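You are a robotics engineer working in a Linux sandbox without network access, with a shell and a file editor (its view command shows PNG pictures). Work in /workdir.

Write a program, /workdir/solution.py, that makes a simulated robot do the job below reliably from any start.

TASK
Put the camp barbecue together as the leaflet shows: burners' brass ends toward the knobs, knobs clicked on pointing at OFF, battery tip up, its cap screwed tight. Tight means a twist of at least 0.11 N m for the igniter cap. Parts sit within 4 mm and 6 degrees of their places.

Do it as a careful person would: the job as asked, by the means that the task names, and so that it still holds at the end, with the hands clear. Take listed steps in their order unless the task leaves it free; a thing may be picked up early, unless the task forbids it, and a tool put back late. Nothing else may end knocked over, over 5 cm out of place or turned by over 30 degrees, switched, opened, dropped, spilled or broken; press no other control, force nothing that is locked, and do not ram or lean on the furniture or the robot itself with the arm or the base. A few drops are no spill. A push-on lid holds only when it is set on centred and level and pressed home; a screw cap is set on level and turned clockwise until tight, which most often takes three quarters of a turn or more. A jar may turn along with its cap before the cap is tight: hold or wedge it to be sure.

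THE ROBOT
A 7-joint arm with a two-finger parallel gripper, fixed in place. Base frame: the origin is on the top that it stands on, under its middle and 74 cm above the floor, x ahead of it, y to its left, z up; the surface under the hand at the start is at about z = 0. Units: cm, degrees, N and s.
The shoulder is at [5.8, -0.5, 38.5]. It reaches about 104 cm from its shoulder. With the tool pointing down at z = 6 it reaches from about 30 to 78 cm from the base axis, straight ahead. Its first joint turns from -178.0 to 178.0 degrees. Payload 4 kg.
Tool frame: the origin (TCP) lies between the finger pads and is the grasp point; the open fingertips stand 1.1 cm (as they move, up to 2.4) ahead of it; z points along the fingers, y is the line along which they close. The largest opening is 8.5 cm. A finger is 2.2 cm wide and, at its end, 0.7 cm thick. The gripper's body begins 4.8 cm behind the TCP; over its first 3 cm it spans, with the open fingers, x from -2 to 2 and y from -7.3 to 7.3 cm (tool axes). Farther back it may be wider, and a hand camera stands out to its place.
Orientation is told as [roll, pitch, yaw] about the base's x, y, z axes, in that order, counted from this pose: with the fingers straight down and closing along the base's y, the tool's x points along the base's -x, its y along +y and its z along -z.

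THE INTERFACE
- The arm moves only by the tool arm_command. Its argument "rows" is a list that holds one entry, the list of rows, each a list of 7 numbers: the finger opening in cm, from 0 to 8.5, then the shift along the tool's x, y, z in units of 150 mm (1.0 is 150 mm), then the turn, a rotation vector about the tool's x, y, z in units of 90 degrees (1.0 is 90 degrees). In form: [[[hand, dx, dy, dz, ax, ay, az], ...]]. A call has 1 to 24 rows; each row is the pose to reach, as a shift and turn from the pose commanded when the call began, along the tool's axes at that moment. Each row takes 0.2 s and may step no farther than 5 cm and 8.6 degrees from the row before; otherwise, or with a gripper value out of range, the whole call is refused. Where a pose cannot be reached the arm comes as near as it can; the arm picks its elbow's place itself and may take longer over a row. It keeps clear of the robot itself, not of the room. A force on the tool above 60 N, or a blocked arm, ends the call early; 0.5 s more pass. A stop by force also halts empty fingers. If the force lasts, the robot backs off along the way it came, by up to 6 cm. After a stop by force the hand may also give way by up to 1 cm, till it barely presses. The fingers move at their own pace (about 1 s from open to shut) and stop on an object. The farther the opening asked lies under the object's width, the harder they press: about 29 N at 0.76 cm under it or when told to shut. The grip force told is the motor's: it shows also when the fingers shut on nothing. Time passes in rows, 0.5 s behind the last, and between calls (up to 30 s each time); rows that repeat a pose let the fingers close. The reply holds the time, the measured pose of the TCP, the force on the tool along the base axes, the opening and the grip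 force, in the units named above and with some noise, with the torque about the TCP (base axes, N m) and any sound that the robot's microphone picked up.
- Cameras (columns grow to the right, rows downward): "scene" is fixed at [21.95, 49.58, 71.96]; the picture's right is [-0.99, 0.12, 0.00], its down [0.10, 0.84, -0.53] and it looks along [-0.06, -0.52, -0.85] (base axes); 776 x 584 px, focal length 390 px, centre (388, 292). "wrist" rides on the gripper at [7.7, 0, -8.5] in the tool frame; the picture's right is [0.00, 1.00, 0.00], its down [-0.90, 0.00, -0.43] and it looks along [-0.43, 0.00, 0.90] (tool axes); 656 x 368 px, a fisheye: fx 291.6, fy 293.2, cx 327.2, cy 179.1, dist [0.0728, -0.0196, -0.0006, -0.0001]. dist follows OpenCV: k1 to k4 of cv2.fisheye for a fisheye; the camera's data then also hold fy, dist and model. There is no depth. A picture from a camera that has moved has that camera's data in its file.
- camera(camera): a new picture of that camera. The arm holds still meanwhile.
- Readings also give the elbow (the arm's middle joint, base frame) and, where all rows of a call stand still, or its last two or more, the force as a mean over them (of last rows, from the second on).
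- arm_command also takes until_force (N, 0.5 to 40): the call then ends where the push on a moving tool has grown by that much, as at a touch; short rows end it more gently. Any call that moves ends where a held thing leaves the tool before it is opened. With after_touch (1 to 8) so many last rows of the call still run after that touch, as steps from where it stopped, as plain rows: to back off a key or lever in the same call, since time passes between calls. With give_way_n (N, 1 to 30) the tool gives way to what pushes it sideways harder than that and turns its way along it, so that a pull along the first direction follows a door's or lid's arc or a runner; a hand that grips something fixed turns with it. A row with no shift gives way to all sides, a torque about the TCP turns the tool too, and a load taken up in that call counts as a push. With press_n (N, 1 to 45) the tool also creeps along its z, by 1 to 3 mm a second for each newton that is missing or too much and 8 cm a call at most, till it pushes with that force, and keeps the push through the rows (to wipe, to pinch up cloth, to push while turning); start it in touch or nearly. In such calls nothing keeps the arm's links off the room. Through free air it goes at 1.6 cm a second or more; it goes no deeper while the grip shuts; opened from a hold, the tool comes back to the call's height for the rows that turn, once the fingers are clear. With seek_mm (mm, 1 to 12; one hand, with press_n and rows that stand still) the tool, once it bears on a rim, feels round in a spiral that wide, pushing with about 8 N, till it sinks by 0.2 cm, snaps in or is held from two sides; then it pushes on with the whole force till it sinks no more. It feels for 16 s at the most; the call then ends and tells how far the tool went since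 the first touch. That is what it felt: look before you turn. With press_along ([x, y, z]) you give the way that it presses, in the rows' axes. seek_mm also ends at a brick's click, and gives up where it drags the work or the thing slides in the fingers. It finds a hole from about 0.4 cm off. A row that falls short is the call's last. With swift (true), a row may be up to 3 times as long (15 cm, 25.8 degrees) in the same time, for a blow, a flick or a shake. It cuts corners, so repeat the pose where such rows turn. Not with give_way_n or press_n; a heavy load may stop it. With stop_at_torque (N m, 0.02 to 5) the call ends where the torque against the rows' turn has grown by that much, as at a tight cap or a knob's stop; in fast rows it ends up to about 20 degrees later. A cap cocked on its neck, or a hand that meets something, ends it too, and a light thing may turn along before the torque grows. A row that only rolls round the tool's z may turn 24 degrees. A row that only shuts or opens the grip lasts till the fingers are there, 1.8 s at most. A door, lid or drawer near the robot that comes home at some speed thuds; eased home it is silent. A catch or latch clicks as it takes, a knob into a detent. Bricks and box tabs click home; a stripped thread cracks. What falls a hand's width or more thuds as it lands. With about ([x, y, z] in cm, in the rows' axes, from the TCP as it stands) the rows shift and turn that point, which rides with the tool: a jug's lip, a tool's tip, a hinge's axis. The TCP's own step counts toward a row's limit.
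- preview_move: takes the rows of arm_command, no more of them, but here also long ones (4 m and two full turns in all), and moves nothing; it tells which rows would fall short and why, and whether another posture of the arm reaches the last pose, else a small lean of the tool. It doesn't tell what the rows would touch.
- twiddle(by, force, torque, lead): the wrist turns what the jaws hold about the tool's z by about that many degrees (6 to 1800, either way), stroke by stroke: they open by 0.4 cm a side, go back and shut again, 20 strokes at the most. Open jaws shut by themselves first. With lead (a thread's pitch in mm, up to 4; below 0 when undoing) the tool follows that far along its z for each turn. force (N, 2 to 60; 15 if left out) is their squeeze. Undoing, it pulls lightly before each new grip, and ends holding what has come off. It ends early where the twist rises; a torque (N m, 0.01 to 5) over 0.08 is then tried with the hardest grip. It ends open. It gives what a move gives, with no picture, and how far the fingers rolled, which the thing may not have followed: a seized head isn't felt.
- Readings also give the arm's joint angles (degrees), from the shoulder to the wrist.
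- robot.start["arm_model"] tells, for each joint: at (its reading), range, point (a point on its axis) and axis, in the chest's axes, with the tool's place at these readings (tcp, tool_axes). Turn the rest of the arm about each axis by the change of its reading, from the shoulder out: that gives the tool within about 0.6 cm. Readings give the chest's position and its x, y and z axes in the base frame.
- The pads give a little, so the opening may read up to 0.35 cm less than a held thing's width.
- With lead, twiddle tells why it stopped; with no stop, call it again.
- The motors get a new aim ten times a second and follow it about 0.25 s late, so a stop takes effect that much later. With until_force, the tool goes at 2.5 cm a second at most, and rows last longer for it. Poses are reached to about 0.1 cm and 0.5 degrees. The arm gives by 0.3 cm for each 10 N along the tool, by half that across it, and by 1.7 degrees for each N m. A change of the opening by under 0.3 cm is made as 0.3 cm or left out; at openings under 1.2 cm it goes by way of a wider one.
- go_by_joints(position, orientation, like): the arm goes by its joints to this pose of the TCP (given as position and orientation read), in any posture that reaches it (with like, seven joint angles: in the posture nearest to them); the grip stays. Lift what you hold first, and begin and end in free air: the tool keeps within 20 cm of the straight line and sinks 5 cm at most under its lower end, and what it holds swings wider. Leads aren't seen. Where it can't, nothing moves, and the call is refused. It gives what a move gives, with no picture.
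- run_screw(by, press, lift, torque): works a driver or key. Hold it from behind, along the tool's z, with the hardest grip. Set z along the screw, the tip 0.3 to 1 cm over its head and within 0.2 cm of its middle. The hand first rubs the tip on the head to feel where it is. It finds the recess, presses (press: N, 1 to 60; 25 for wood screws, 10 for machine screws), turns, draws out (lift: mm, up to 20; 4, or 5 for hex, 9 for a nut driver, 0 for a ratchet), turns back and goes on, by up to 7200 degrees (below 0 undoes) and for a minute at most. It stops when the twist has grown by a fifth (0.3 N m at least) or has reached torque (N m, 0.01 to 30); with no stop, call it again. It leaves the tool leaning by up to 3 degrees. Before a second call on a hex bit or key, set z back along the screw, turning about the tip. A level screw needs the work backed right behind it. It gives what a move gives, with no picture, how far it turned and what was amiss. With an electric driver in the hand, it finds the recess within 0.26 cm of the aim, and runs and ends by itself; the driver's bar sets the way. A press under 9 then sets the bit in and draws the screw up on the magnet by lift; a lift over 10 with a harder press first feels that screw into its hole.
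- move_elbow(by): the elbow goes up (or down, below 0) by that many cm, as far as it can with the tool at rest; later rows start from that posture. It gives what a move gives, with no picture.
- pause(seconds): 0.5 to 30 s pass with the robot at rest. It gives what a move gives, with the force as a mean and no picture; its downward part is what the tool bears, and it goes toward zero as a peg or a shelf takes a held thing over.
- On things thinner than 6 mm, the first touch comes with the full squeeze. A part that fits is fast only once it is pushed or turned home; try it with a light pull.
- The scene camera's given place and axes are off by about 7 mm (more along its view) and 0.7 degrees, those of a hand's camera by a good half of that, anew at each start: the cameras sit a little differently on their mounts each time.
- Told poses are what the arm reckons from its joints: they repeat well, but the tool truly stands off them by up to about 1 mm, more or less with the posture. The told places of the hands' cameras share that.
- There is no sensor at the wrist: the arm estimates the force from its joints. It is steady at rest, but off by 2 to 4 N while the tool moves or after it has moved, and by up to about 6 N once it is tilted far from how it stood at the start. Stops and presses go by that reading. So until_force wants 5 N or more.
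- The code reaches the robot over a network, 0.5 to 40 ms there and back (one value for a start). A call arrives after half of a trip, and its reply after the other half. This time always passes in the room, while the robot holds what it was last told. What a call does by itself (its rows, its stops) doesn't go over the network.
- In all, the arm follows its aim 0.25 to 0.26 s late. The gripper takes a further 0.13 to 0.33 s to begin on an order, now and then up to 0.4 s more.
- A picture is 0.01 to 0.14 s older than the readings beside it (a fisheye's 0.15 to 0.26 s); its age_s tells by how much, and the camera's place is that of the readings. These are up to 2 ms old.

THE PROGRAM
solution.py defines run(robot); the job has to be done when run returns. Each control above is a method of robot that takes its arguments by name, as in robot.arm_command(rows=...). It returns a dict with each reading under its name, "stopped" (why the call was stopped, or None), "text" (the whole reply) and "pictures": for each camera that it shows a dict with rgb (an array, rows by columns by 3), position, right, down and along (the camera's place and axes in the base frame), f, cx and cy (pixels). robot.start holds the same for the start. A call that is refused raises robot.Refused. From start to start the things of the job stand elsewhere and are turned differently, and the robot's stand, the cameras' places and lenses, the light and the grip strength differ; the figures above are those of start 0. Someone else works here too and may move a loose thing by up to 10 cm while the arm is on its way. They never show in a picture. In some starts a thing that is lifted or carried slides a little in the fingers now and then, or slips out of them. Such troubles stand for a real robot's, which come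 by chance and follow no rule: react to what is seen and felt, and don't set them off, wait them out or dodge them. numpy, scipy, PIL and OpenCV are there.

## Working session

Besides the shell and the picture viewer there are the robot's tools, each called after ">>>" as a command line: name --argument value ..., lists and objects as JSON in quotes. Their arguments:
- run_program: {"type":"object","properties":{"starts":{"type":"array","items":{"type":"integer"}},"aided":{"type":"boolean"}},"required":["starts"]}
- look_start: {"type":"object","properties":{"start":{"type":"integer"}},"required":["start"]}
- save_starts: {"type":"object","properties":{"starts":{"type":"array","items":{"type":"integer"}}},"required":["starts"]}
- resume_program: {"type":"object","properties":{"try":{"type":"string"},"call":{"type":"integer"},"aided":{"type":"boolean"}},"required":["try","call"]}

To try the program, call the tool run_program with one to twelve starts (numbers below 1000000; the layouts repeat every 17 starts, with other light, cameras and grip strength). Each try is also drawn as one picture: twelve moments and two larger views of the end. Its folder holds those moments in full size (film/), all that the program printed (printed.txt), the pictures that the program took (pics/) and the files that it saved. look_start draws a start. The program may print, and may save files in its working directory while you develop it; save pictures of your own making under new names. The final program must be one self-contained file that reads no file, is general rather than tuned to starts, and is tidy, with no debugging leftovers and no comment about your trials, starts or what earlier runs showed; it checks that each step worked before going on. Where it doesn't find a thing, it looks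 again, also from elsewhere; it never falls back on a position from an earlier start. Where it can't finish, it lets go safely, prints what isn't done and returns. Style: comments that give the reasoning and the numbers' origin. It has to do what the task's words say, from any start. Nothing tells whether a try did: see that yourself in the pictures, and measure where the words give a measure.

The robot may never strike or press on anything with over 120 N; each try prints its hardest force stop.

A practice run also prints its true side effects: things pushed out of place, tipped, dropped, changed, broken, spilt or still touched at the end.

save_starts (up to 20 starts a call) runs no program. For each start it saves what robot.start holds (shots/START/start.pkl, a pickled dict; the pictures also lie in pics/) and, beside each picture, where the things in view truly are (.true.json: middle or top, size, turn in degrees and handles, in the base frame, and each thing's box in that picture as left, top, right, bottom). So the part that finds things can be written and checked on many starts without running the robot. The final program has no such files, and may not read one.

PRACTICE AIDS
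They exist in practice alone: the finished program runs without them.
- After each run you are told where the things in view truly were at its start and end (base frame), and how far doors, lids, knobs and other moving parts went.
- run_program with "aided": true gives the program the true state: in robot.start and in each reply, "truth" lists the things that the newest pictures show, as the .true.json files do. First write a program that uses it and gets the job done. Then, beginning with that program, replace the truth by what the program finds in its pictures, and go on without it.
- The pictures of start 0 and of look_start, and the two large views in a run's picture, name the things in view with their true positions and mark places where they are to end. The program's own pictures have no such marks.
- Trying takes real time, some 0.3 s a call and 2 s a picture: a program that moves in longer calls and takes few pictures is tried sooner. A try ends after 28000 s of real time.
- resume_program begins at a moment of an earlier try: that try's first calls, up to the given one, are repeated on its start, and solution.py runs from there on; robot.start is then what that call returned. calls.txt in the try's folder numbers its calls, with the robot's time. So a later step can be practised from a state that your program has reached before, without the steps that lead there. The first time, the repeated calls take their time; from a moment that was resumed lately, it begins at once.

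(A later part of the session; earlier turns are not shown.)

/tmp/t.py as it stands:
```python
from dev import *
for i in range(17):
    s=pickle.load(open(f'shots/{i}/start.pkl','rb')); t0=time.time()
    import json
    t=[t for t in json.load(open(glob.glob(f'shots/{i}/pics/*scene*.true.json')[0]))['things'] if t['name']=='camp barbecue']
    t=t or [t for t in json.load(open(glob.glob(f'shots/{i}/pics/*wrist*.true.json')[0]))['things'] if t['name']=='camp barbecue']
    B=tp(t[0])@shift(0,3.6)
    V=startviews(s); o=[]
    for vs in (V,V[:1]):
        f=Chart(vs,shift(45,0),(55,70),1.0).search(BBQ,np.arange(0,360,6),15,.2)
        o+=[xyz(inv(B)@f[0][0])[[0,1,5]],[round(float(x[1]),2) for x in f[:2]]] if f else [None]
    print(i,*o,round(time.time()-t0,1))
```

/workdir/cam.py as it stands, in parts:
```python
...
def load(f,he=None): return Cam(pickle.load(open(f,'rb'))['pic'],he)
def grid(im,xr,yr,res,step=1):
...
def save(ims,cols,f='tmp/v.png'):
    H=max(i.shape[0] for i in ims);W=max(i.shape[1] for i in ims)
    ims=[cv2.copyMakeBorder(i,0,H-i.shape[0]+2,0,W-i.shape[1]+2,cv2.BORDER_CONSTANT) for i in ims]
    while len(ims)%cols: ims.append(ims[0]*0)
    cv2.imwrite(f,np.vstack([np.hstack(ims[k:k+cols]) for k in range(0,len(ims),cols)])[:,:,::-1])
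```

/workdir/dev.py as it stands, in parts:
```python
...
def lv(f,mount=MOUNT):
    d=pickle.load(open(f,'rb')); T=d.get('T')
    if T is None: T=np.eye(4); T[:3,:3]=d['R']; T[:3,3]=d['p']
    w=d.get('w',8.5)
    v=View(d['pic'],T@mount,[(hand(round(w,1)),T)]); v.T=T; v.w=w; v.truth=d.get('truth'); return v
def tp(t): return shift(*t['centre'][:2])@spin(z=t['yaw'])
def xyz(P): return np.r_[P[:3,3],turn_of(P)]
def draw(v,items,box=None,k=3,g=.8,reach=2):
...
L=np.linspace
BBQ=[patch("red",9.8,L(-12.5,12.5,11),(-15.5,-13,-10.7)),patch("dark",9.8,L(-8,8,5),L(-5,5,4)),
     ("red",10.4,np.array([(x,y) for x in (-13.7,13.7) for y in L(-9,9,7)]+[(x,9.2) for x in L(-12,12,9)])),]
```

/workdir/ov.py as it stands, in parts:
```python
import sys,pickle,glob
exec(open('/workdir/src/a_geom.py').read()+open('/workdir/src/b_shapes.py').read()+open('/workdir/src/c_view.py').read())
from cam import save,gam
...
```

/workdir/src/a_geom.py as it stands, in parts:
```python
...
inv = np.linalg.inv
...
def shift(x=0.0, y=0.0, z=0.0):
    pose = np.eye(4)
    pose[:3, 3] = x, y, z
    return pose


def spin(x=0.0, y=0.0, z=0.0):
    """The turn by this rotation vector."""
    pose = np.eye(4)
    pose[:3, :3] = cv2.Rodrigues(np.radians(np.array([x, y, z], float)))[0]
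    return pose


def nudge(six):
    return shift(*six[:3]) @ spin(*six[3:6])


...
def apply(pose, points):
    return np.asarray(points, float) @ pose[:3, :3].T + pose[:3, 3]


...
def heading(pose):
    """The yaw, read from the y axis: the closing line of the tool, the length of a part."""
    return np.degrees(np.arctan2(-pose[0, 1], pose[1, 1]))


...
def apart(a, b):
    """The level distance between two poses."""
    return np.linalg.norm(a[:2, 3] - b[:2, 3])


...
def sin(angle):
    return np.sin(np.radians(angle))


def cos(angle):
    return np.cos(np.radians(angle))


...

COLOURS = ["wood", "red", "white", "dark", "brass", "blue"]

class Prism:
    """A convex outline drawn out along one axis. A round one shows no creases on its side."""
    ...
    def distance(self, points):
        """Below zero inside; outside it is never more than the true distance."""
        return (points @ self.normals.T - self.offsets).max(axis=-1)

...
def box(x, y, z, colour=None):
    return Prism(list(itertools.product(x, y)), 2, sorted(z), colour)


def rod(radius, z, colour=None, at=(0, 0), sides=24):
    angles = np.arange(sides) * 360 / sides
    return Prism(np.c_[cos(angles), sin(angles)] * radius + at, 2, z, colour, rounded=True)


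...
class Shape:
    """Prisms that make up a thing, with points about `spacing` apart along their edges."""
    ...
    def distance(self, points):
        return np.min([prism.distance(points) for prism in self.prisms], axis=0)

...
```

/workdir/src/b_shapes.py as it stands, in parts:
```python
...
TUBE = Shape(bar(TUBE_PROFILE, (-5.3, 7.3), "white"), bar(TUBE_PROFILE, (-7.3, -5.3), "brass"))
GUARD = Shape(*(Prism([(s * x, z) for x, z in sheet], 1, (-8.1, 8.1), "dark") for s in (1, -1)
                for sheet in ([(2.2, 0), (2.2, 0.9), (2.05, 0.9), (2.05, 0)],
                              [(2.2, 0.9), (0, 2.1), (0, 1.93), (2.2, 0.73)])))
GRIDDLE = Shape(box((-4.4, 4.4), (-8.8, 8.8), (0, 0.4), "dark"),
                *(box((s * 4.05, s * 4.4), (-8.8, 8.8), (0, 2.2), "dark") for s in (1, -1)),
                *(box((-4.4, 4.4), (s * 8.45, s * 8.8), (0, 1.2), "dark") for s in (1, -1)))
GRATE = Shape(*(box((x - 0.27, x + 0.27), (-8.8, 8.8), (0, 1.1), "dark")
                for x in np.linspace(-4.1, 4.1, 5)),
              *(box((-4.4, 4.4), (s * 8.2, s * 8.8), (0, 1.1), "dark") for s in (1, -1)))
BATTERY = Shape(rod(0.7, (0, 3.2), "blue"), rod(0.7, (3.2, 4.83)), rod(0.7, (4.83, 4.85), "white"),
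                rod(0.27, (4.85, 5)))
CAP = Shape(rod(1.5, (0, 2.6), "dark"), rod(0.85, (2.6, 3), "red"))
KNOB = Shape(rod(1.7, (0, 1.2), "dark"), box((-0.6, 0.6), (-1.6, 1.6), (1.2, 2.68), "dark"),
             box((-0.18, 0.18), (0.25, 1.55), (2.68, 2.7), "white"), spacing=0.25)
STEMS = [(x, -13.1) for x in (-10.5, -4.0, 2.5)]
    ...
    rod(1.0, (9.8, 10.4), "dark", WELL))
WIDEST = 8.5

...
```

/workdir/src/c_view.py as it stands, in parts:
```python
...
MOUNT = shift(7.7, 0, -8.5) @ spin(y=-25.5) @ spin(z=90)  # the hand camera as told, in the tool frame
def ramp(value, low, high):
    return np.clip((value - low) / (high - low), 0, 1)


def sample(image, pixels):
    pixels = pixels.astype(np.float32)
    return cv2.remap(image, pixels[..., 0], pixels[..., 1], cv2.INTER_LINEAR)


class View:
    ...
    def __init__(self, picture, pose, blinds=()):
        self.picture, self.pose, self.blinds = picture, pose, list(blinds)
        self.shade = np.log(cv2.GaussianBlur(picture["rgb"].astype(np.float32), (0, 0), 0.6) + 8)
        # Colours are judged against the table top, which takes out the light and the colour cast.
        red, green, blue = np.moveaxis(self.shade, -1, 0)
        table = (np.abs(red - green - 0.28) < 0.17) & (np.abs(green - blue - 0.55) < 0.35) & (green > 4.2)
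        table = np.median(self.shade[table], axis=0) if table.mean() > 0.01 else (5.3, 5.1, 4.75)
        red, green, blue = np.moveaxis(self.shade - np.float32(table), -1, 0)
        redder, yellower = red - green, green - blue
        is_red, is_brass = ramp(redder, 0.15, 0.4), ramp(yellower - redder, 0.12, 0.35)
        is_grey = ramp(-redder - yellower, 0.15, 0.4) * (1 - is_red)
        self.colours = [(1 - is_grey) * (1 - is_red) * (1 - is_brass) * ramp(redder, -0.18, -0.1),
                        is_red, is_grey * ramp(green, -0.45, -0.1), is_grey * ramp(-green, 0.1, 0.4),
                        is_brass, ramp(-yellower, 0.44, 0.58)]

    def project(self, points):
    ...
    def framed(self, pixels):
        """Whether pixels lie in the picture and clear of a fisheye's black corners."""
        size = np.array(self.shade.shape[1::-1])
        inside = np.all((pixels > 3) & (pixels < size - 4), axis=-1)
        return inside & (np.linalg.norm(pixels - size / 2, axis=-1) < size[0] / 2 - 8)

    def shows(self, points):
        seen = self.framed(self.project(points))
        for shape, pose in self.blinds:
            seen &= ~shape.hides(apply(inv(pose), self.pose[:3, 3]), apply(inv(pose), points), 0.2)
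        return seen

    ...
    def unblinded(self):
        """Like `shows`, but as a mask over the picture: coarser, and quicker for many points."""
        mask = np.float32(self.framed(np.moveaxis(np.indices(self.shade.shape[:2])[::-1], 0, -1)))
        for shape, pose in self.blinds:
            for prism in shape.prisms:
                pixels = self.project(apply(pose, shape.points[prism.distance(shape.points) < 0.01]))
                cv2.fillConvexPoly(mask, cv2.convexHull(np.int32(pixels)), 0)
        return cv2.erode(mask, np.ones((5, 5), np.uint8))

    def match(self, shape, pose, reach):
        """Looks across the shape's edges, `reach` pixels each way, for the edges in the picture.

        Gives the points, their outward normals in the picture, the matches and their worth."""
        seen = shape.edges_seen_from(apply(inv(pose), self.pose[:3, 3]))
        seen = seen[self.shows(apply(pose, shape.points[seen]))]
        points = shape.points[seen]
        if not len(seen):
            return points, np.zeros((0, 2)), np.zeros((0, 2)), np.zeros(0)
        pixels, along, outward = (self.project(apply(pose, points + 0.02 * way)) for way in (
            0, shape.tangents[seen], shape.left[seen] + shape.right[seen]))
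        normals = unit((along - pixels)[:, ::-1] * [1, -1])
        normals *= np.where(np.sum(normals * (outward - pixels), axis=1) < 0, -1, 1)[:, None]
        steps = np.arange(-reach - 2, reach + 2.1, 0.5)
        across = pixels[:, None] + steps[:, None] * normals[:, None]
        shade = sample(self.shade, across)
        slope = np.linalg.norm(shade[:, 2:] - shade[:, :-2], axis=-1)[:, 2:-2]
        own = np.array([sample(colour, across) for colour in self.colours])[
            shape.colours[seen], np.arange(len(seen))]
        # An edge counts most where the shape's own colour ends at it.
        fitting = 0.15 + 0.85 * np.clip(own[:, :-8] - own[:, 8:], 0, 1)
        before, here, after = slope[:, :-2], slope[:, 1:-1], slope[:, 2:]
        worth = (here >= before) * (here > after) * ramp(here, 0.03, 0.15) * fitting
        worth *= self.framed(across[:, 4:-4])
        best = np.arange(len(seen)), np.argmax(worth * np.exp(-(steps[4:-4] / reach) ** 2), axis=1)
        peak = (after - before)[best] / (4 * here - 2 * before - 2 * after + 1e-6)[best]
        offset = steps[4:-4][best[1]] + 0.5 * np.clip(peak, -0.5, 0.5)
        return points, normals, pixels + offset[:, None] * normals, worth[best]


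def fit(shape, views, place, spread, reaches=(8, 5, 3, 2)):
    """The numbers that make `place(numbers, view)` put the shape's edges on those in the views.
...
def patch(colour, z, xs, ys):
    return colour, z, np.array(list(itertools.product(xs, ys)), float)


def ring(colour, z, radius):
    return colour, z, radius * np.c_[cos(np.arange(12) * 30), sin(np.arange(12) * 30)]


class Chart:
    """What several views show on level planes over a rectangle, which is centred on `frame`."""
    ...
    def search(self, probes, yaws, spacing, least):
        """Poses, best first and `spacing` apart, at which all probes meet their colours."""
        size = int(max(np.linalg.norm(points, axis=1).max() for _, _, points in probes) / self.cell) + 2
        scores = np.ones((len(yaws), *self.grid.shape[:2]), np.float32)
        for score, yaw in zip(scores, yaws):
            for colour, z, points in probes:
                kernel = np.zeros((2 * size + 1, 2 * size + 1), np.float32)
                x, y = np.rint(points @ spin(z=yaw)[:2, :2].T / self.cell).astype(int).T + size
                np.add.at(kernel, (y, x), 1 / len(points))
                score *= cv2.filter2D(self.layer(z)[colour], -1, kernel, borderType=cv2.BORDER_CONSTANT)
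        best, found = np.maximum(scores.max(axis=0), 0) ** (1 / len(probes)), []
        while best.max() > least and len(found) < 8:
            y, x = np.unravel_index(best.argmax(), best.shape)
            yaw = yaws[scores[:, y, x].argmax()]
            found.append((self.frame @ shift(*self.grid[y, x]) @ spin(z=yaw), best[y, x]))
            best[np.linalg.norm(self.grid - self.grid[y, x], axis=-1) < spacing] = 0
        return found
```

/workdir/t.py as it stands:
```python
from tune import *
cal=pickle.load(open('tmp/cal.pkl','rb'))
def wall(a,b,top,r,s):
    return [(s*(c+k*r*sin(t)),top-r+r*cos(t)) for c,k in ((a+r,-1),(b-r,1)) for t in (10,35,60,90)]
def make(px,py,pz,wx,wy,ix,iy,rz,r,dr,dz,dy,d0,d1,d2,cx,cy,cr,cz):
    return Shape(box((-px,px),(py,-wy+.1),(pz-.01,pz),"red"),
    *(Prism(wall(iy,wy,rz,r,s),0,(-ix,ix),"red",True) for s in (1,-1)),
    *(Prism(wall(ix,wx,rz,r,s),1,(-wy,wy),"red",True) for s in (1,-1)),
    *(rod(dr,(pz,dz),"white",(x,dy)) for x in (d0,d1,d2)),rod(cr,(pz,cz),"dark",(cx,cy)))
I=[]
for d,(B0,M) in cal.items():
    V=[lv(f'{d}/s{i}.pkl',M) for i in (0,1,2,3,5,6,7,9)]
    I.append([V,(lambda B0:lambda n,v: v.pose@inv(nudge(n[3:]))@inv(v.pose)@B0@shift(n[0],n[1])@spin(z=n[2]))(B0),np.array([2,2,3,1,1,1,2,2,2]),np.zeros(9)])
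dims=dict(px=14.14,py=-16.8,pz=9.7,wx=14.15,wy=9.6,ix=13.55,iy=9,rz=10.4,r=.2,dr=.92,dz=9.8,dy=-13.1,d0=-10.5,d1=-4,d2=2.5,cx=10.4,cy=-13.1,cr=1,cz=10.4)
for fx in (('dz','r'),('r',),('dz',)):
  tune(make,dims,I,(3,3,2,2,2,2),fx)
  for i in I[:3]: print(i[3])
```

```bash
cd /workdir; for r in 009 010 011 012 013 014 017; do echo $r; grep -E "^ +(burner|flame|griddle|grill|igniter|gas)" runs/${r}_start4/printed.txt | tail -3; done; python - <<'E'
s=open('/workdir/src/c_view.py').read()
s=s.replace('''        self.shade = np.log(cv2.GaussianBlur(picture["rgb"].astype(np.float32), (0, 0), 0.6) + 8)
''','''        self.rgb = cv2.GaussianBlur(picture["rgb"].astype(np.float32), (0, 0), 0.6)
        shade = np.log(self.rgb + 8)
''').replace("np.moveaxis(self.shade, -1, 0)","np.moveaxis(shade, -1, 0)").replace("self.shade[table]","shade[table]").replace("self.shade - np","shade - np").replace("self.shade.shape","self.rgb.shape")
s=s.replace('''        shade = sample(self.shade, across)
        slope = np.linalg.norm(shade[:, 2:] - shade[:, :-2], axis=-1)[:, 2:-2]
''','''        rgb = sample(self.rgb, across)
        slope = np.linalg.norm(rgb[:, 2:] - rgb[:, :-2], axis=-1)[:, 2:-2]
''').replace('''ramp(here, 0.03, 0.15) * fitting
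        worth *= self.framed(across[:, 4:-4])''','''fitting * self.framed(across[:, 4:-4])
        worth *= ramp(here / (rgb[:, 4:-4].mean(axis=-1) + 20), 0.03, 0.15)''')
open('/workdir/src/c_view.py','w').write(s)
E
sed -i "s/for fx in (('dz','r'),('r',),('dz',))/for fx in (('dz','r'),)/" t.py; python t.py
```

```text
009
010
    griddle plate [-24.68 -15.83   1.1 ] 135.0 0 [0.0, 2.2]
    griddle plate [-24.68 -15.83   1.1 ] 135.0 0 [0.0, 2.2]
    griddle plate [-24.68 -15.83   1.1 ] 135.0 0 [0.0, 2.2]
011
    griddle plate [-8.98  0.15 14.8 ] 135.0 1 [13.6, 16.0]
    griddle plate [-9.05  0.08 11.  ] 135.0 1 [9.8, 12.2]
    griddle plate [-9.12  0.15 10.3 ] 135.0 0 [9.2, 11.4]
012
    grill grate [-34.01 -11.45   0.6 ] -114.0 0 [0.0, 1.1]
    grill grate [-0.07  0.01  9.8 ] -45.0 0 [9.2, 10.3]
    grill grate [-34.01 -11.45   0.6 ] -114.0 0 [0.0, 1.1]
013
    igniter battery [ 10.39 -13.15  13.7 ] -56.0 0 [11.2, 16.2]
    igniter battery [ 10.39 -13.15   9.9 ] -56.0 0 [7.4, 12.4]
    igniter battery [ 10.39 -13.15   9.3 ] -64.0 0 [6.8, 11.8]
014
    igniter cap [ 10.32 -13.08  11.6 ] -67.0 0 [10.1, 13.1]
    igniter cap [ 10.32 -13.08  11.5 ] 113.0 0 [10.0, 13.0]
    igniter cap [ 10.32 -13.08  11.4 ] -67.0 0 [9.9, 12.9]
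017
    gas knob [-10.47 -13.08  11.2 ] 135.0 0 [9.8, 12.5]
    gas knob [ -3.96 -13.08  11.2 ] 135.0 0 [9.8, 12.5]
    gas knob [  3.68 -13.64  11.7 ] 149.0 48 [9.1, 14.2]
px=14.14(0.01) py=-16.73(0.01) pz=9.64(0.02) wx=14.15(0.01) wy=9.59(0.01) ix=13.63(0.01) iy=8.97(0.01) rz=10.44(0.01) r=0.20(0.00) dr=0.90(0.00) dz=9.80(0.00) dy=-13.04(0.01) d0=-10.50(0.01) d1=-4.01(0.01) d2=2.50(0.01) cx=10.30(0.01) cy=-13.04(0.01) cr=1.05(0.01) cz=10.31(0.02) rms 0.37
[ 0.02 -0.03  0.04  0.01 -0.01  0.05  0.02 -0.03 -0.02]
[ 0.02 -0.07 -0.09 -0.02 -0.06  0.07  0.    0.04  0.01]
[ 0.01 -0.04 -0.    0.01 -0.02  0.05  0.01 -0.    0.05]
```

```bash
cd /workdir; python - <<'E'
s=open('/workdir/src/c_view.py').read()
i=s.index('        size = int(max(np.linalg.norm(points'); j=s.index('        best, found =')
s=s[:i]+'''        rows, columns = self.grid.shape[:2]
        scores = np.ones((len(yaws), rows, columns), np.float32)
        for colour, z, points in probes:
            rim = int(np.linalg.norm(points, axis=1).max() / self.cell) + 2
            layer = np.pad(self.layer(z)[colour], rim, constant_values=0.2)
            for score, yaw in zip(scores, yaws):
                cells = np.rint(points @ spin(z=yaw)[:2, :2].T / self.cell).astype(int) + rim
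                score *= sum(layer[y:y + rows, x:x + columns] for x, y in cells) / len(cells)
'''+s[j:].replace("np.maximum(scores.max(axis=0), 0)","scores.max(axis=0)")
open('/workdir/src/c_view.py','w').write(s)
s=open('/workdir/src/b_shapes.py').read()
i=s.index('STEMS ='); j=s.index('WIDEST')
s=s[:i]+'''STEMS = [(x, -13.05) for x in (-10.5, -4.0, 2.5)]
WELL = (10.3, -13.05)
BARBECUE = Shape(
    box((-14.15, 14.15), (-16.75, -9.6), (0, 9.65)),
    *(box((-14.15, 14.15), (s * 9.0, s * 9.6), (0, 10.4)) for s in (1, -1)),
    *(box((s * 13.6, s * 14.15), (-9.6, 9.6), (0, 10.4)) for s in (1, -1)),
    *(rod(0.28, (9.65, 10.9), at=at, sides=4) for at in STEMS),
    rod(1.05, (9.65, 10.3), at=WELL, sides=8),
    *(box((s * 14, s * 16.85), (-4.9, 4.9), (8, 9)) for s in (1, -1)), spacing=1)
RIM = [(s * (0.09 + 0.2 * sin(a)), 10.23 + 0.2 * cos(a)) for s in (1, -1) for a in (10, 35, 60, 90)]
TOP = Shape(
    box((-14.15, 14.15), (-16.73, -9.5), (9.64, 9.65), "red"),
    *(Prism(np.add(RIM, (s * 9.29, 0)), 0, (-13.6, 13.6), "red", rounded=True) for s in (1, -1)),
    *(Prism(np.add(RIM, (s * 13.87, 0)), 1, (-9.6, 9.6), "red", rounded=True) for s in (1, -1)),
    *(rod(0.9, (9.65, 9.8), "white", at) for at in STEMS),
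    rod(1.05, (9.65, 10.3), "dark", WELL))
'''+s[j:]
open('/workdir/src/b_shapes.py','w').write(s)
E
cat >> dev.py <<'E'
def frame_(colour,z,x,y):
    return colour,z,np.array([(s*x,b) for s in (1,-1) for b in L(-y+1,y-1,8)]+[(a,s*y) for s in (1,-1) for a in L(-x+1.3,x-1.3,5)])
PR={'burner tube':(TUBE,[patch("white",1.2,(-.6,.6),L(-4.5,6.8,10)),patch("brass",1.2,(-.5,.5),(-6.8,-5.9)),frame_("wood",.8,1.8,8)],np.arange(0,360,4),2.5),
'flame guard':(GUARD,[patch("dark",1.2,(-1.6,-.5,.5,1.6),L(-7.6,7.6,9)),frame_("wood",.8,2.9,8.9)],np.arange(0,180,4),4),
'griddle plate':(GRIDDLE,[patch("dark",.8,L(-3.8,3.8,7),L(-8.2,8.2,9)),frame_("wood",.8,5.4,9.6)],np.arange(0,180,4),8),
'grill grate':(GRATE,[patch("dark",.8,L(-4.1,4.1,5),L(-8.4,8.4,9)),patch("wood",.5,L(-3.07,3.07,4),L(-7,7,8)),frame_("wood",.8,5.2,9.6)],np.arange(0,180,3),8),
'igniter battery':(BATTERY,[ring("blue",.8,.2),ring("blue",2.6,.2),ring("grey",4.8,.3)],[0],2),
'igniter cap':(CAP,[ring("red",2.7,.4),ring("dark",2.7,1.2),ring("wood",1.2,2.5)],[0],3),
'gas knob':(KNOB,[ring("dark",.8,1.3),patch("white",2.7,(0,),(.6,.9,1.2)),ring("wood",1.2,2.5)],np.arange(0,360,15),3)}
def calib(V,B0):
    B0=Chart(V[:4],B0,(26,26),.5).search(BBQ,np.arange(-16,17,2),15,.2)[0][0]
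    place=lambda n,v: v.pose@inv(nudge(n[3:]))@inv(v.pose)@B0@shift(n[0],n[1])@spin(z=n[2])
    n,q=fit(TOP,V,place,[2,2,3,1,1,1,2,2,2],(16,12,8,5,3,2,2))
    return B0@shift(n[0],n[1])@spin(z=n[2]),MOUNT@nudge(n[3:]),q
def truths(V):
    return list({(t['name'],tuple(t['centre'])):t for v in V for t in v.truth}.values())
E
sed -i 's/"brass", "blue"\]/"brass", "blue", "grey"]/' src/a_geom.py; sed -i 's/is_brass, ramp(-yellower, 0.44, 0.58)\]/is_brass, ramp(-yellower, 0.44, 0.58), is_grey]/' src/c_view.py
cat > t.py <<'E'
from dev import *
cal={}
for d in sorted(glob.glob('runs/019_*')):
    V=[lv(f'{d}/s{i}.pkl') for i in (0,1,2,3,5,6,7)]
    Bt=tp([t for t in V[0].truth if t['name']=='camp barbecue'][0])@shift(0,3.55)
    B,M,q=calib(V,Bt); cal[d]=(B,M); print(d,xyz(inv(Bt)@B)[[0,1,5]],xyz(inv(MOUNT)@M),round(q,2))
    V=[lv(f'{d}/s{i}.pkl',M) for i in range(4,10)]; t0=time.time()
    for v in V: v.blinds.append((BARBECUE,B))
    ch=Chart(V,B@shift(3,-6),(78,38),.33); TR=truths(V)
    for name,(sh,pr,yaws,sp) in PR.items():
        o=[]
        for P,s in ch.search(pr,yaws,sp,.35):
            t=min((t for t in TR if t['name']==name),key=lambda t:apart(tp(t),P))
            o.append(f'{s:.2f}'+(f'({apart(tp(t),P):.1f})' if apart(tp(t),P)<1.5 else 'x'))
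        print('  ',name,*o)
    print(time.time()-t0)
pickle.dump(cal,open('tmp/cal.pkl','wb'))
E
python t.py
```

```text
runs/019_start0 [ 0.02 -0.1  -0.17] [ 0.03 -0.48 -0.04  0.15 -0.19 -0.29] 0.54
   burner tube 1.00(0.3) 0.98(0.1) 0.85(0.2) 0.69x 0.64x 0.60x 0.60x 0.60x
   flame guard 0.89(0.4) 0.87(0.3) 0.84(0.4) 0.80x 0.79x 0.73x 0.71x 0.71x
   griddle plate 0.97(0.1) 0.67x 0.67x 0.67x 0.63x 0.62x 0.62x 0.62x
   grill grate 0.88(0.2) 0.81(0.2) 0.72x 0.68x 0.66x 0.65x 0.63x 0.62x
   igniter battery 0.59x 0.55x 0.52x 0.48(0.3) 0.46x 0.44x 0.43x 0.41x
   igniter cap 0.84(0.2) 0.43x 0.40x 0.39x 0.37x 0.37x 0.36x 0.36x
   gas knob 0.96(0.3) 0.96(0.2) 0.94(0.4) 0.66x 0.62x 0.58x 0.58x 0.57x
1.156794548034668
runs/019_start12 [ 0.04 -0.   -0.43] [-0.01  0.24 -0.61 -0.36  0.04 -0.24] 0.5
   burner tube 0.98(0.1) 0.98(0.4) 0.98(0.2) 0.70x 0.70x 0.68x 0.64x 0.63x
   flame guard 0.84(0.2) 0.81(0.3) 0.81x 0.78x 0.78(0.4) 0.75x 0.74x 0.72x
   griddle plate 0.98(0.3) 0.66x 0.65x 0.65x 0.64x 0.62x 0.61x 0.61x
   grill grate 0.82(0.2) 0.78(0.2) 0.70x 0.65x 0.64x 0.64x 0.62x 0.62x
   igniter battery 0.77(0.2) 0.51x 0.46x 0.45x 0.43x 0.41x 0.38x 0.37x
   igniter cap 0.82(0.1) 0.40x 0.39x 0.39x 0.37x 0.36x 0.36x
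   gas knob 0.96(0.2) 0.93(0.3) 0.93(0.3) 0.64x 0.62x 0.62x 0.61x 0.60x
1.1544549465179443
runs/019_start14 [-0.02  0.03 -0.47] [-0.15 -0.64  0.76  0.1  -0.03 -0.06] 0.52
   burner tube 0.99(0.1) 0.98(0.2) 0.96(0.2) 0.70x 0.68x 0.67x 0.66x 0.63x
   flame guard 0.89(0.2) 0.84(0.3) 0.79x 0.79x 0.73(0.2) 0.73x 0.72x 0.69x
   griddle plate 0.97(0.1) 0.66x 0.65x 0.64x 0.63x 0.62x 0.61x 0.60x
   grill grate 0.80(0.5) 0.80(0.2) 0.69x 0.67x 0.63x 0.59x 0.59x 0.59x
   igniter battery 0.84(0.5) 0.54x 0.50x 0.46x 0.41x 0.40x 0.38x 0.38x
   igniter cap 0.80(0.2) 0.45x 0.41x 0.39x 0.38x 0.37x 0.36x 0.36x
   gas knob 0.95(0.0) 0.94(0.1) 0.89(0.2) 0.68x 0.65x 0.61x 0.61x 0.59x
1.1745388507843018
runs/019_start3 [ 0.02 -0.13  0.1 ] [-0.04 -0.26 -0.15 -0.33  0.16  0.06] 0.5
   burner tube 0.99(0.3) 0.99(0.4) 0.98(0.3) 0.71x 0.69x 0.66x 0.66x 0.66x
   flame guard 0.82x 0.81x 0.80(0.1) 0.80(0.3) 0.71x 0.69x 0.68x 0.67x
   griddle plate 0.98(0.3) 0.67x 0.66x 0.64x 0.63x 0.59x 0.59x 0.58x
   grill grate 0.79(0.2) 0.76(0.1) 0.65x 0.63x 0.60x 0.60x 0.59x 0.59x
   igniter battery 0.74(0.5)
   igniter cap 0.70(0.1) 0.39x 0.38x 0.38x 0.38x 0.37x 0.37x
   gas knob 0.95(0.2) 0.95(0.1) 0.93(0.1) 0.68x 0.67x 0.62x 0.62x 0.60x
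1.0464515686035156
runs/019_start5 [ 0.04 -0.02 -0.16] [-0.01  0.25 -0.08 -0.18 -0.3  -0.06] 0.51
   burner tube 0.99(0.3) 0.98(0.3) 0.98(0.3) 0.72x 0.70x 0.66x 0.64x 0.61x
   flame guard 0.87(0.1) 0.77x 0.77x 0.76(0.3) 0.72x 0.70x 0.70x 0.69x
   griddle plate 0.98(0.1) 0.67x 0.67x 0.65x 0.64x 0.63x 0.62x 0.62x
   grill grate 0.87(0.3) 0.82(0.0) 0.69x 0.67x 0.64x 0.63x 0.63x 0.60x
   igniter battery 0.80(0.3) 0.49x 0.49x 0.45x 0.43x 0.41x 0.41x 0.40x
   igniter cap 0.88(0.1) 0.47x 0.43x 0.39x 0.38x 0.38x
   gas knob 0.96(0.3) 0.95(0.2) 0.95(0.1) 0.60x 0.59x 0.59x 0.59x 0.58x
1.101719617843628
runs/019_start8 [-0.    0.06 -0.12] [-0.11 -0.09  0.22  0.03 -0.28 -0.3 ] 0.5
   burner tube 0.98(0.4) 0.97(0.1) 0.95(0.3) 0.68x 0.65x 0.65x 0.60x 0.56x
   flame guard 0.92(0.3) 0.86(0.4) 0.80x 0.79x 0.70x 0.69x 0.68x 0.67x
   griddle plate 0.96(0.2) 0.66x 0.65x 0.64x 0.61x 0.61x 0.61x 0.58x
   grill grate 0.79(0.1) 0.75(0.3) 0.63x 0.62x 0.62x 0.61x 0.60x 0.59x
   igniter battery 0.56(0.3)
   igniter cap 0.75(0.2) 0.39x 0.39x 0.38x 0.38x 0.38x 0.37x 0.36x
   gas knob 0.90(0.1) 0.89(0.2) 0.89(0.3) 0.64x 0.62x 0.60x 0.59x 0.58x
1.0214879512786865
```

```bash
cd /workdir; cat > t.py <<'E'
from dev import *
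cal=pickle.load(open('tmp/cal.pkl','rb')); ims=[]
for d in ('runs/019_start0','runs/019_start3','runs/019_start5'):
    B,M=cal[d]
    V=[lv(f'{d}/s{i}.pkl',M) for i in range(4,10)]
    for v in V: v.blinds.append((BARBECUE,B))
    ch=Chart(V,B@shift(3,-6),(78,38),.2); l=ch.layer(1.0)
    pal=dict(wood=(170,130,60),red=(255,0,0),white=(255,255,255),dark=(0,90,90),brass=(255,255,0),blue=(0,0,255))
    ims.append(np.clip(sum(l[k][...,None]*np.array(c) for k,c in pal.items()),0,255).astype(np.uint8)[::-1].copy())
    for name in ('flame guard','igniter battery'):
        sh,pr,yaws,sp=PR[name]
        for P,s in ch.search(pr,yaws,sp,.45)[:5]:
            p=(inv(ch.frame)@P)[:2,3]; cv2.putText(ims[-1],f'{name[0]}{s:.2f}',(int((p[0]+78)/.2),int((38-p[1])/.2)),0,.4,(255,0,255),1)
v=V[3]; ims.append(np.clip(sum(v.colours[COLOURS.index(k)][...,None]*np.array(c) for k,c in pal.items())*(.5+.5*v.unblinded[...,None]),0,255).astype(np.uint8))
save(ims,2)
E
python t.py
```

```text
(no output)
```

View /workdir/tmp/v.png

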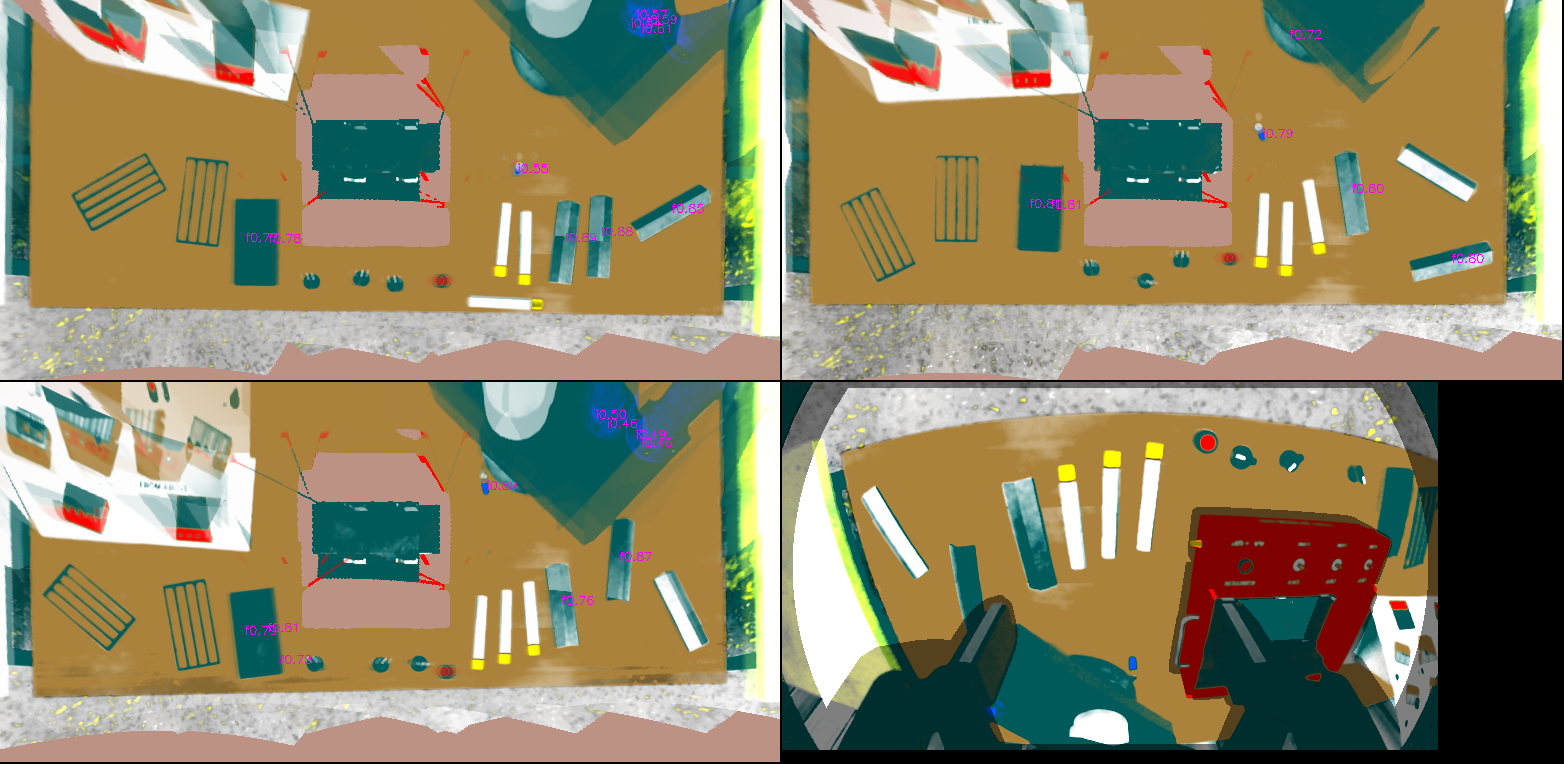

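```bash
cd /workdir; python - <<'E'
s=open('/workdir/src/c_view.py').read()
s=s.replace('''                pixels = self.project(apply(pose, shape.points[prism.distance(shape.points) < 0.01]))
''','''                pixels = self.project(apply(pose, np.vstack([np.linspace(*edge[:2], 4) for edge in prism.edges])))
''').replace("ramp(-yellower, 0.44, 0.58)","ramp(-yellower, 0.38, 0.54)")
open('/workdir/src/c_view.py','w').write(s)
s=open('/workdir/src/b_shapes.py').read()
s=s.replace('''    box((-14.15, 14.15), (-16.75, -9.6), (0, 9.65)),
''','''    box((-14.15, 14.15), (-16.75, -9.6), (0, 9.65)), box((-14, 14), (-9.5, 9.5), (0, 2.5)),
''').replace('''1, (-8.1, 8.1), "dark")''','''1, (-8.1, 8.1), "grey")''')
s=s.replace("WIDEST =",'''LEAFLET = Shape(Prism([(-9.65, 0), (2.6, 26.5), (2.7, 26.5), (-9.55, 0)], 0, (-21, 21), "white"),
                Prism([(-9.5, 0), (2.7, 26.4), (9.65, 0)], 0, (-20.9, 20.9)), spacing=1.5)
WIDEST =''')
open('/workdir/src/b_shapes.py','w').write(s)
s=open('dev.py').read()
i=s.index('def frame_'); j=s.index('def calib')
s=s[:i]+'''def beside(x,y):
    return [patch("wood",.8,(s*x,),L(-y+1,y-1,8)) for s in (1,-1)]+[patch("wood",.8,L(1.3-x,x-1.3,4),(-y,y))]
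PR={'burner tube':(TUBE,[patch("white",1.2,(-.6,.6),L(-4.5,6.8,10)),patch("brass",1.2,(-.5,.5),(-6.8,-5.9)),*beside(1.8,8)],np.arange(0,360,4),2.5),
'flame guard':(GUARD,[*(patch("grey",1.2,(s*.6,s*1.7),L(-7.6,7.6,9)) for s in (1,-1)),*beside(2.9,8.9)],np.arange(0,180,4),4),
'griddle plate':(GRIDDLE,[patch("dark",.8,L(-3.8,3.8,7),L(-8.2,8.2,9)),*beside(5.4,9.6)],np.arange(0,180,4),8),
'grill grate':(GRATE,[patch("dark",.8,L(-4.1,4.1,5),L(-8.4,8.4,9)),patch("wood",.5,L(-3.07,3.07,4),L(-7,7,8)),*beside(5.2,9.6)],np.arange(0,180,3),8),
'igniter battery':(BATTERY,[ring("blue",.8,.2),ring("blue",2.4,.2),ring("grey",4.8,.3),ring("wood",2.5,2)],[0],2),
'igniter cap':(CAP,[ring("red",2.7,.4),ring("dark",2.7,1.2),ring("wood",1.2,2.5)],[0],3),
'gas knob':(KNOB,[ring("dark",.8,1.3),patch("white",2.7,(0,),(.6,.9,1.2)),ring("wood",1.2,2.5)],np.arange(0,360,15),3),
'leaflet':(LEAFLET,[patch("white",.7,L(-20,20,21),(-9.3,)),patch("wood",0,L(-20,20,21),(-10.4,)),patch("white",9,(-20.3,20.3),(-5.5,)),patch("white",17,(-20.3,20.3),(-1.8,))],np.arange(-40,40,2),20)}
def agree(sh,P,V):
    best=sorted(V,key=lambda v:np.linalg.norm(v.pose[:3,3]-P[:3,3])-1000*v.shows(apply(P,sh.points[::7])).mean().round(1))[:2]
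    n,q=fit(sh,best,lambda n,v:P@shift(n[0],n[1])@spin(z=n[2]),[.5,.5,5],(5,3,2))
    return P@shift(n[0],n[1])@spin(z=n[2]),q
'''+s[j:]
open('dev.py','w').write(s)
E
cat > t.py <<'E'
from tune import *
cal=pickle.load(open('tmp/cal.pkl','rb')); INST={}
for d,(B,M) in cal.items():
    V=[lv(f'{d}/s{i}.pkl',M) for i in range(4,10)]; t0=time.time(); print(d)
    for v in V: v.blinds.append((BARBECUE,B))
    ch=Chart(V,B@shift(3,-6),(78,38),.33); TR=truths(V)
    for name,(sh,pr,yaws,sp) in PR.items():
        o=[]
        for P,s in ch.search(pr,yaws,sp,.45)[:5]:
            P,q=agree(sh,P,V)
            t=min([t for t in TR if t['name']==name] or TR,key=lambda t:apart(tp(t),P)); e=apart(tp(t),P)
            o.append(f'{s:.2f}/{q:.2f}'+(f'({e:.2f},{(heading(P)-t["yaw"]+90)%180-90:.0f})' if e<2.5 else 'x'))
            if e<2.5: INST.setdefault(name,[]).append((d,P))
        print('  ',name[-7:],*o)
pickle.dump(INST,open('tmp/inst.pkl','wb'))
E
python t.py
```

```text
runs/019_start0
   er tube 0.99/0.64(0.09,0) 0.98/0.56(0.03,-0) 0.87/0.43(0.00,0) 0.69/0.13x 0.67/0.18x
   e guard 0.99/0.87(0.04,-0) 0.98/0.88(0.07,-0) 0.96/0.65(0.09,1) 0.78/0.31x 0.77/0.31x
   e plate 0.97/0.43(0.18,0) 0.80/0.09x 0.78/0.09x 0.77/0.07x 0.77/0.09x
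   l grate 0.92/0.42(0.15,0) 0.87/0.40(0.20,-0) 0.81/0.25x 0.78/0.16x 0.77/0.19x
   battery 0.66/0.57(0.09,59)
   ter cap 0.84/0.77(0.10,70)
   as knob 0.96/0.67(0.09,-2) 0.96/0.67(0.07,-3) 0.94/0.70(0.12,3) 0.66/0.13x 0.62/0.09x
   leaflet 0.76/0.64x 0.62/0.08x 0.61/0.03x 0.59/0.04x 0.56/0.04x
runs/019_start12
   er tube 0.99/0.58(0.03,0) 0.98/0.54(0.12,-0) 0.96/0.54(0.10,0) 0.73/0.15x 0.70/0.14(2.48,26)
   e guard 0.99/0.85(0.06,-0) 0.98/0.73(0.03,-1) 0.96/0.84(0.06,0) 0.77/0.28x 0.77/0.26x
   e plate 0.98/0.37(0.07,0) 0.80/0.28x 0.78/0.09x 0.77/0.03x 0.74/0.15x
   l grate 0.88/0.41(0.10,0) 0.85/0.40(0.06,-0) 0.81/0.18x 0.76/0.15x 0.75/0.12x
   battery 0.87/0.55(0.06,25) 0.52/0.04x 0.50/0.06x 0.49/0.08x 0.49/0.14x
   ter cap 0.82/0.75(0.04,22)
   as knob 0.96/0.63(0.06,0) 0.93/0.62(0.02,-1) 0.93/0.58(0.09,4) 0.64/0.17x 0.62/0.11x
   leaflet 0.88/0.64x 0.63/0.02x 0.61/0.11x 0.61/0.05x 0.59/0.02x
runs/019_start14
   er tube 1.00/0.59(0.12,0) 0.98/0.56(0.10,0) 0.96/0.57(0.06,-1) 0.73/0.13x 0.70/0.13x
   e guard 0.98/0.77(0.16,0) 0.97/0.83(0.20,0) 0.97/0.79(0.22,0) 0.77/0.26x 0.76/0.26x
   e plate 0.97/0.43(0.10,-0) 0.77/0.10x 0.74/0.17x 0.74/0.07x 0.74/0.09x
   l grate 0.87/0.59(0.15,0) 0.87/0.40(0.11,-0) 0.80/0.32x 0.79/0.27x 0.70/0.08x
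   battery 0.91/0.48(0.12,-62) 0.53/0.06x 0.51/0.04x 0.50/0.05x 0.50/0.05x
   ter cap 0.80/0.69(0.14,-10) 0.45/0.15x
   as knob 0.95/0.64(0.09,0) 0.94/0.68(0.17,0) 0.89/0.71(0.09,0) 0.68/0.14x 0.65/0.11x
   leaflet 0.91/0.83(0.52,-0) 0.64/0.34x 0.63/0.12x 0.60/0.02x 0.60/0.20x
runs/019_start3
   er tube 0.99/0.59(0.11,-0) 0.99/0.59(0.09,0) 0.97/0.57(0.15,-0) 0.75/0.18(2.45,-27) 0.72/0.15x
   e guard 0.99/0.80(0.21,0) 0.98/0.71(0.17,-0) 0.97/0.79(0.07,0) 0.78/0.24x 0.78/0.25x
   e plate 0.99/0.34(0.39,1) 0.76/0.04x 0.76/0.05x 0.75/0.09x 0.74/0.15x
   l grate 0.87/0.38(0.15,0) 0.85/0.29(0.10,1) 0.77/0.15x 0.76/0.16x 0.73/0.10x
   battery 0.82/0.68(0.24,-44) 0.46/0.06x
   ter cap 0.70/0.65(0.08,11)
   as knob 0.95/0.55(0.09,1) 0.95/0.60(0.14,-1) 0.93/0.58(0.09,-0) 0.68/0.17x 0.67/0.15x
   leaflet 0.93/0.28x 0.64/0.02x 0.61/0.12x 0.61/0.04x 0.60/0.04x
runs/019_start5
   er tube 0.99/0.64(0.07,-0) 0.98/0.61(0.08,0) 0.97/0.58(0.09,-0) 0.74/0.18x 0.71/0.16x
   e guard 0.99/0.78(0.04,0) 0.94/0.65(0.03,-0) 0.94/0.84(0.05,-0) 0.78/0.30x 0.77/0.26x
   e plate 0.98/0.43(0.05,-0) 0.79/0.20x 0.77/0.08x 0.76/0.19x 0.76/0.07x
   l grate 0.92/0.54(0.05,-0) 0.89/0.63(0.07,0) 0.80/0.32x 0.74/0.15x 0.72/0.09x
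   battery 0.90/0.47(0.08,75) 0.47/0.01x 0.47/0.02x 0.47/0.04x 0.46/0.06x
   ter cap 0.88/0.78(0.10,-0) 0.47/0.20x
   as knob 0.96/0.65(0.01,2) 0.95/0.68(0.01,-2) 0.95/0.67(0.05,-1) 0.61/0.16x 0.59/0.13x
   leaflet 0.92/0.43x 0.71/0.40x 0.63/0.03x 0.62/0.02x 0.59/0.04x
runs/019_start8
   er tube 0.98/0.60(0.08,0) 0.97/0.54(0.08,-0) 0.97/0.61(0.03,0) 0.72/0.18x 0.71/0.12x
   e guard 0.99/0.72(0.02,-0) 0.98/0.82(0.05,0) 0.98/0.63(0.06,0) 0.78/0.22x 0.77/0.18x
   e plate 0.98/0.32(0.06,0) 0.80/0.08x 0.74/0.10x 0.74/0.17x 0.72/0.19x
   l grate 0.86/0.40(0.06,-0) 0.84/0.50(0.04,0) 0.76/0.16x 0.74/0.21x 0.73/0.11x
   battery 0.73/0.60(0.05,-81)
   ter cap 0.75/0.67(0.08,-70)
   as knob 0.90/0.55(0.08,-2) 0.89/0.60(0.09,3) 0.89/0.61(0.04,-1) 0.64/0.11x 0.62/0.15x
   leaflet 0.81/0.50x 0.63/0.14x 0.61/0.04x 0.57/0.03x 0.54/0.02x
```

```bash
cd /workdir; cat > t.py <<'E'
from tune import *
R='runs/007_start4/'
V=[lv(f'{R}b{i:02d}.pkl') for i in range(11)]
Bt=shift(47.1,1.8)@spin(z=135)@shift(0,3.55)
B,M,q=calib(V,Bt); print(xyz(inv(Bt)@B),xyz(inv(MOUNT)@M),q); pickle.dump((B,M),open('tmp/cal4.pkl','wb'))
ims=[]
for f,name in (('tube17','burner tube'),('tube18','burner tube'),('guard20','flame guard'),('plate23','griddle plate'),('plate24','griddle plate'),('plate25','griddle plate'),('grate28','grill grate'),('grate29','grill grate'),('knob11','gas knob'),('knob13','gas knob'),('cap15','igniter cap'),('cap16','igniter cap')):
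    v=lv(R+f+'.pkl',M); t=min((t for t in v.truth if t['name']==name),key=lambda t:apart(tp(t),v.T))
    P,q=agree(PR[name][0],tp(t),[v]); im=draw(v,[(PR[name][0],P)],k=4); k=min(1,450/im.shape[0],450/im.shape[1])
    ims.append(draw(v,[(PR[name][0],P)],k=4*k))
save(ims,4)
E
python t.py
```

```text
[ 0.02 -0.01  0.    0.    0.    0.06] [ 0.18  0.34 -0.46  0.16 -0.14 -0.24] 0.49755123
```

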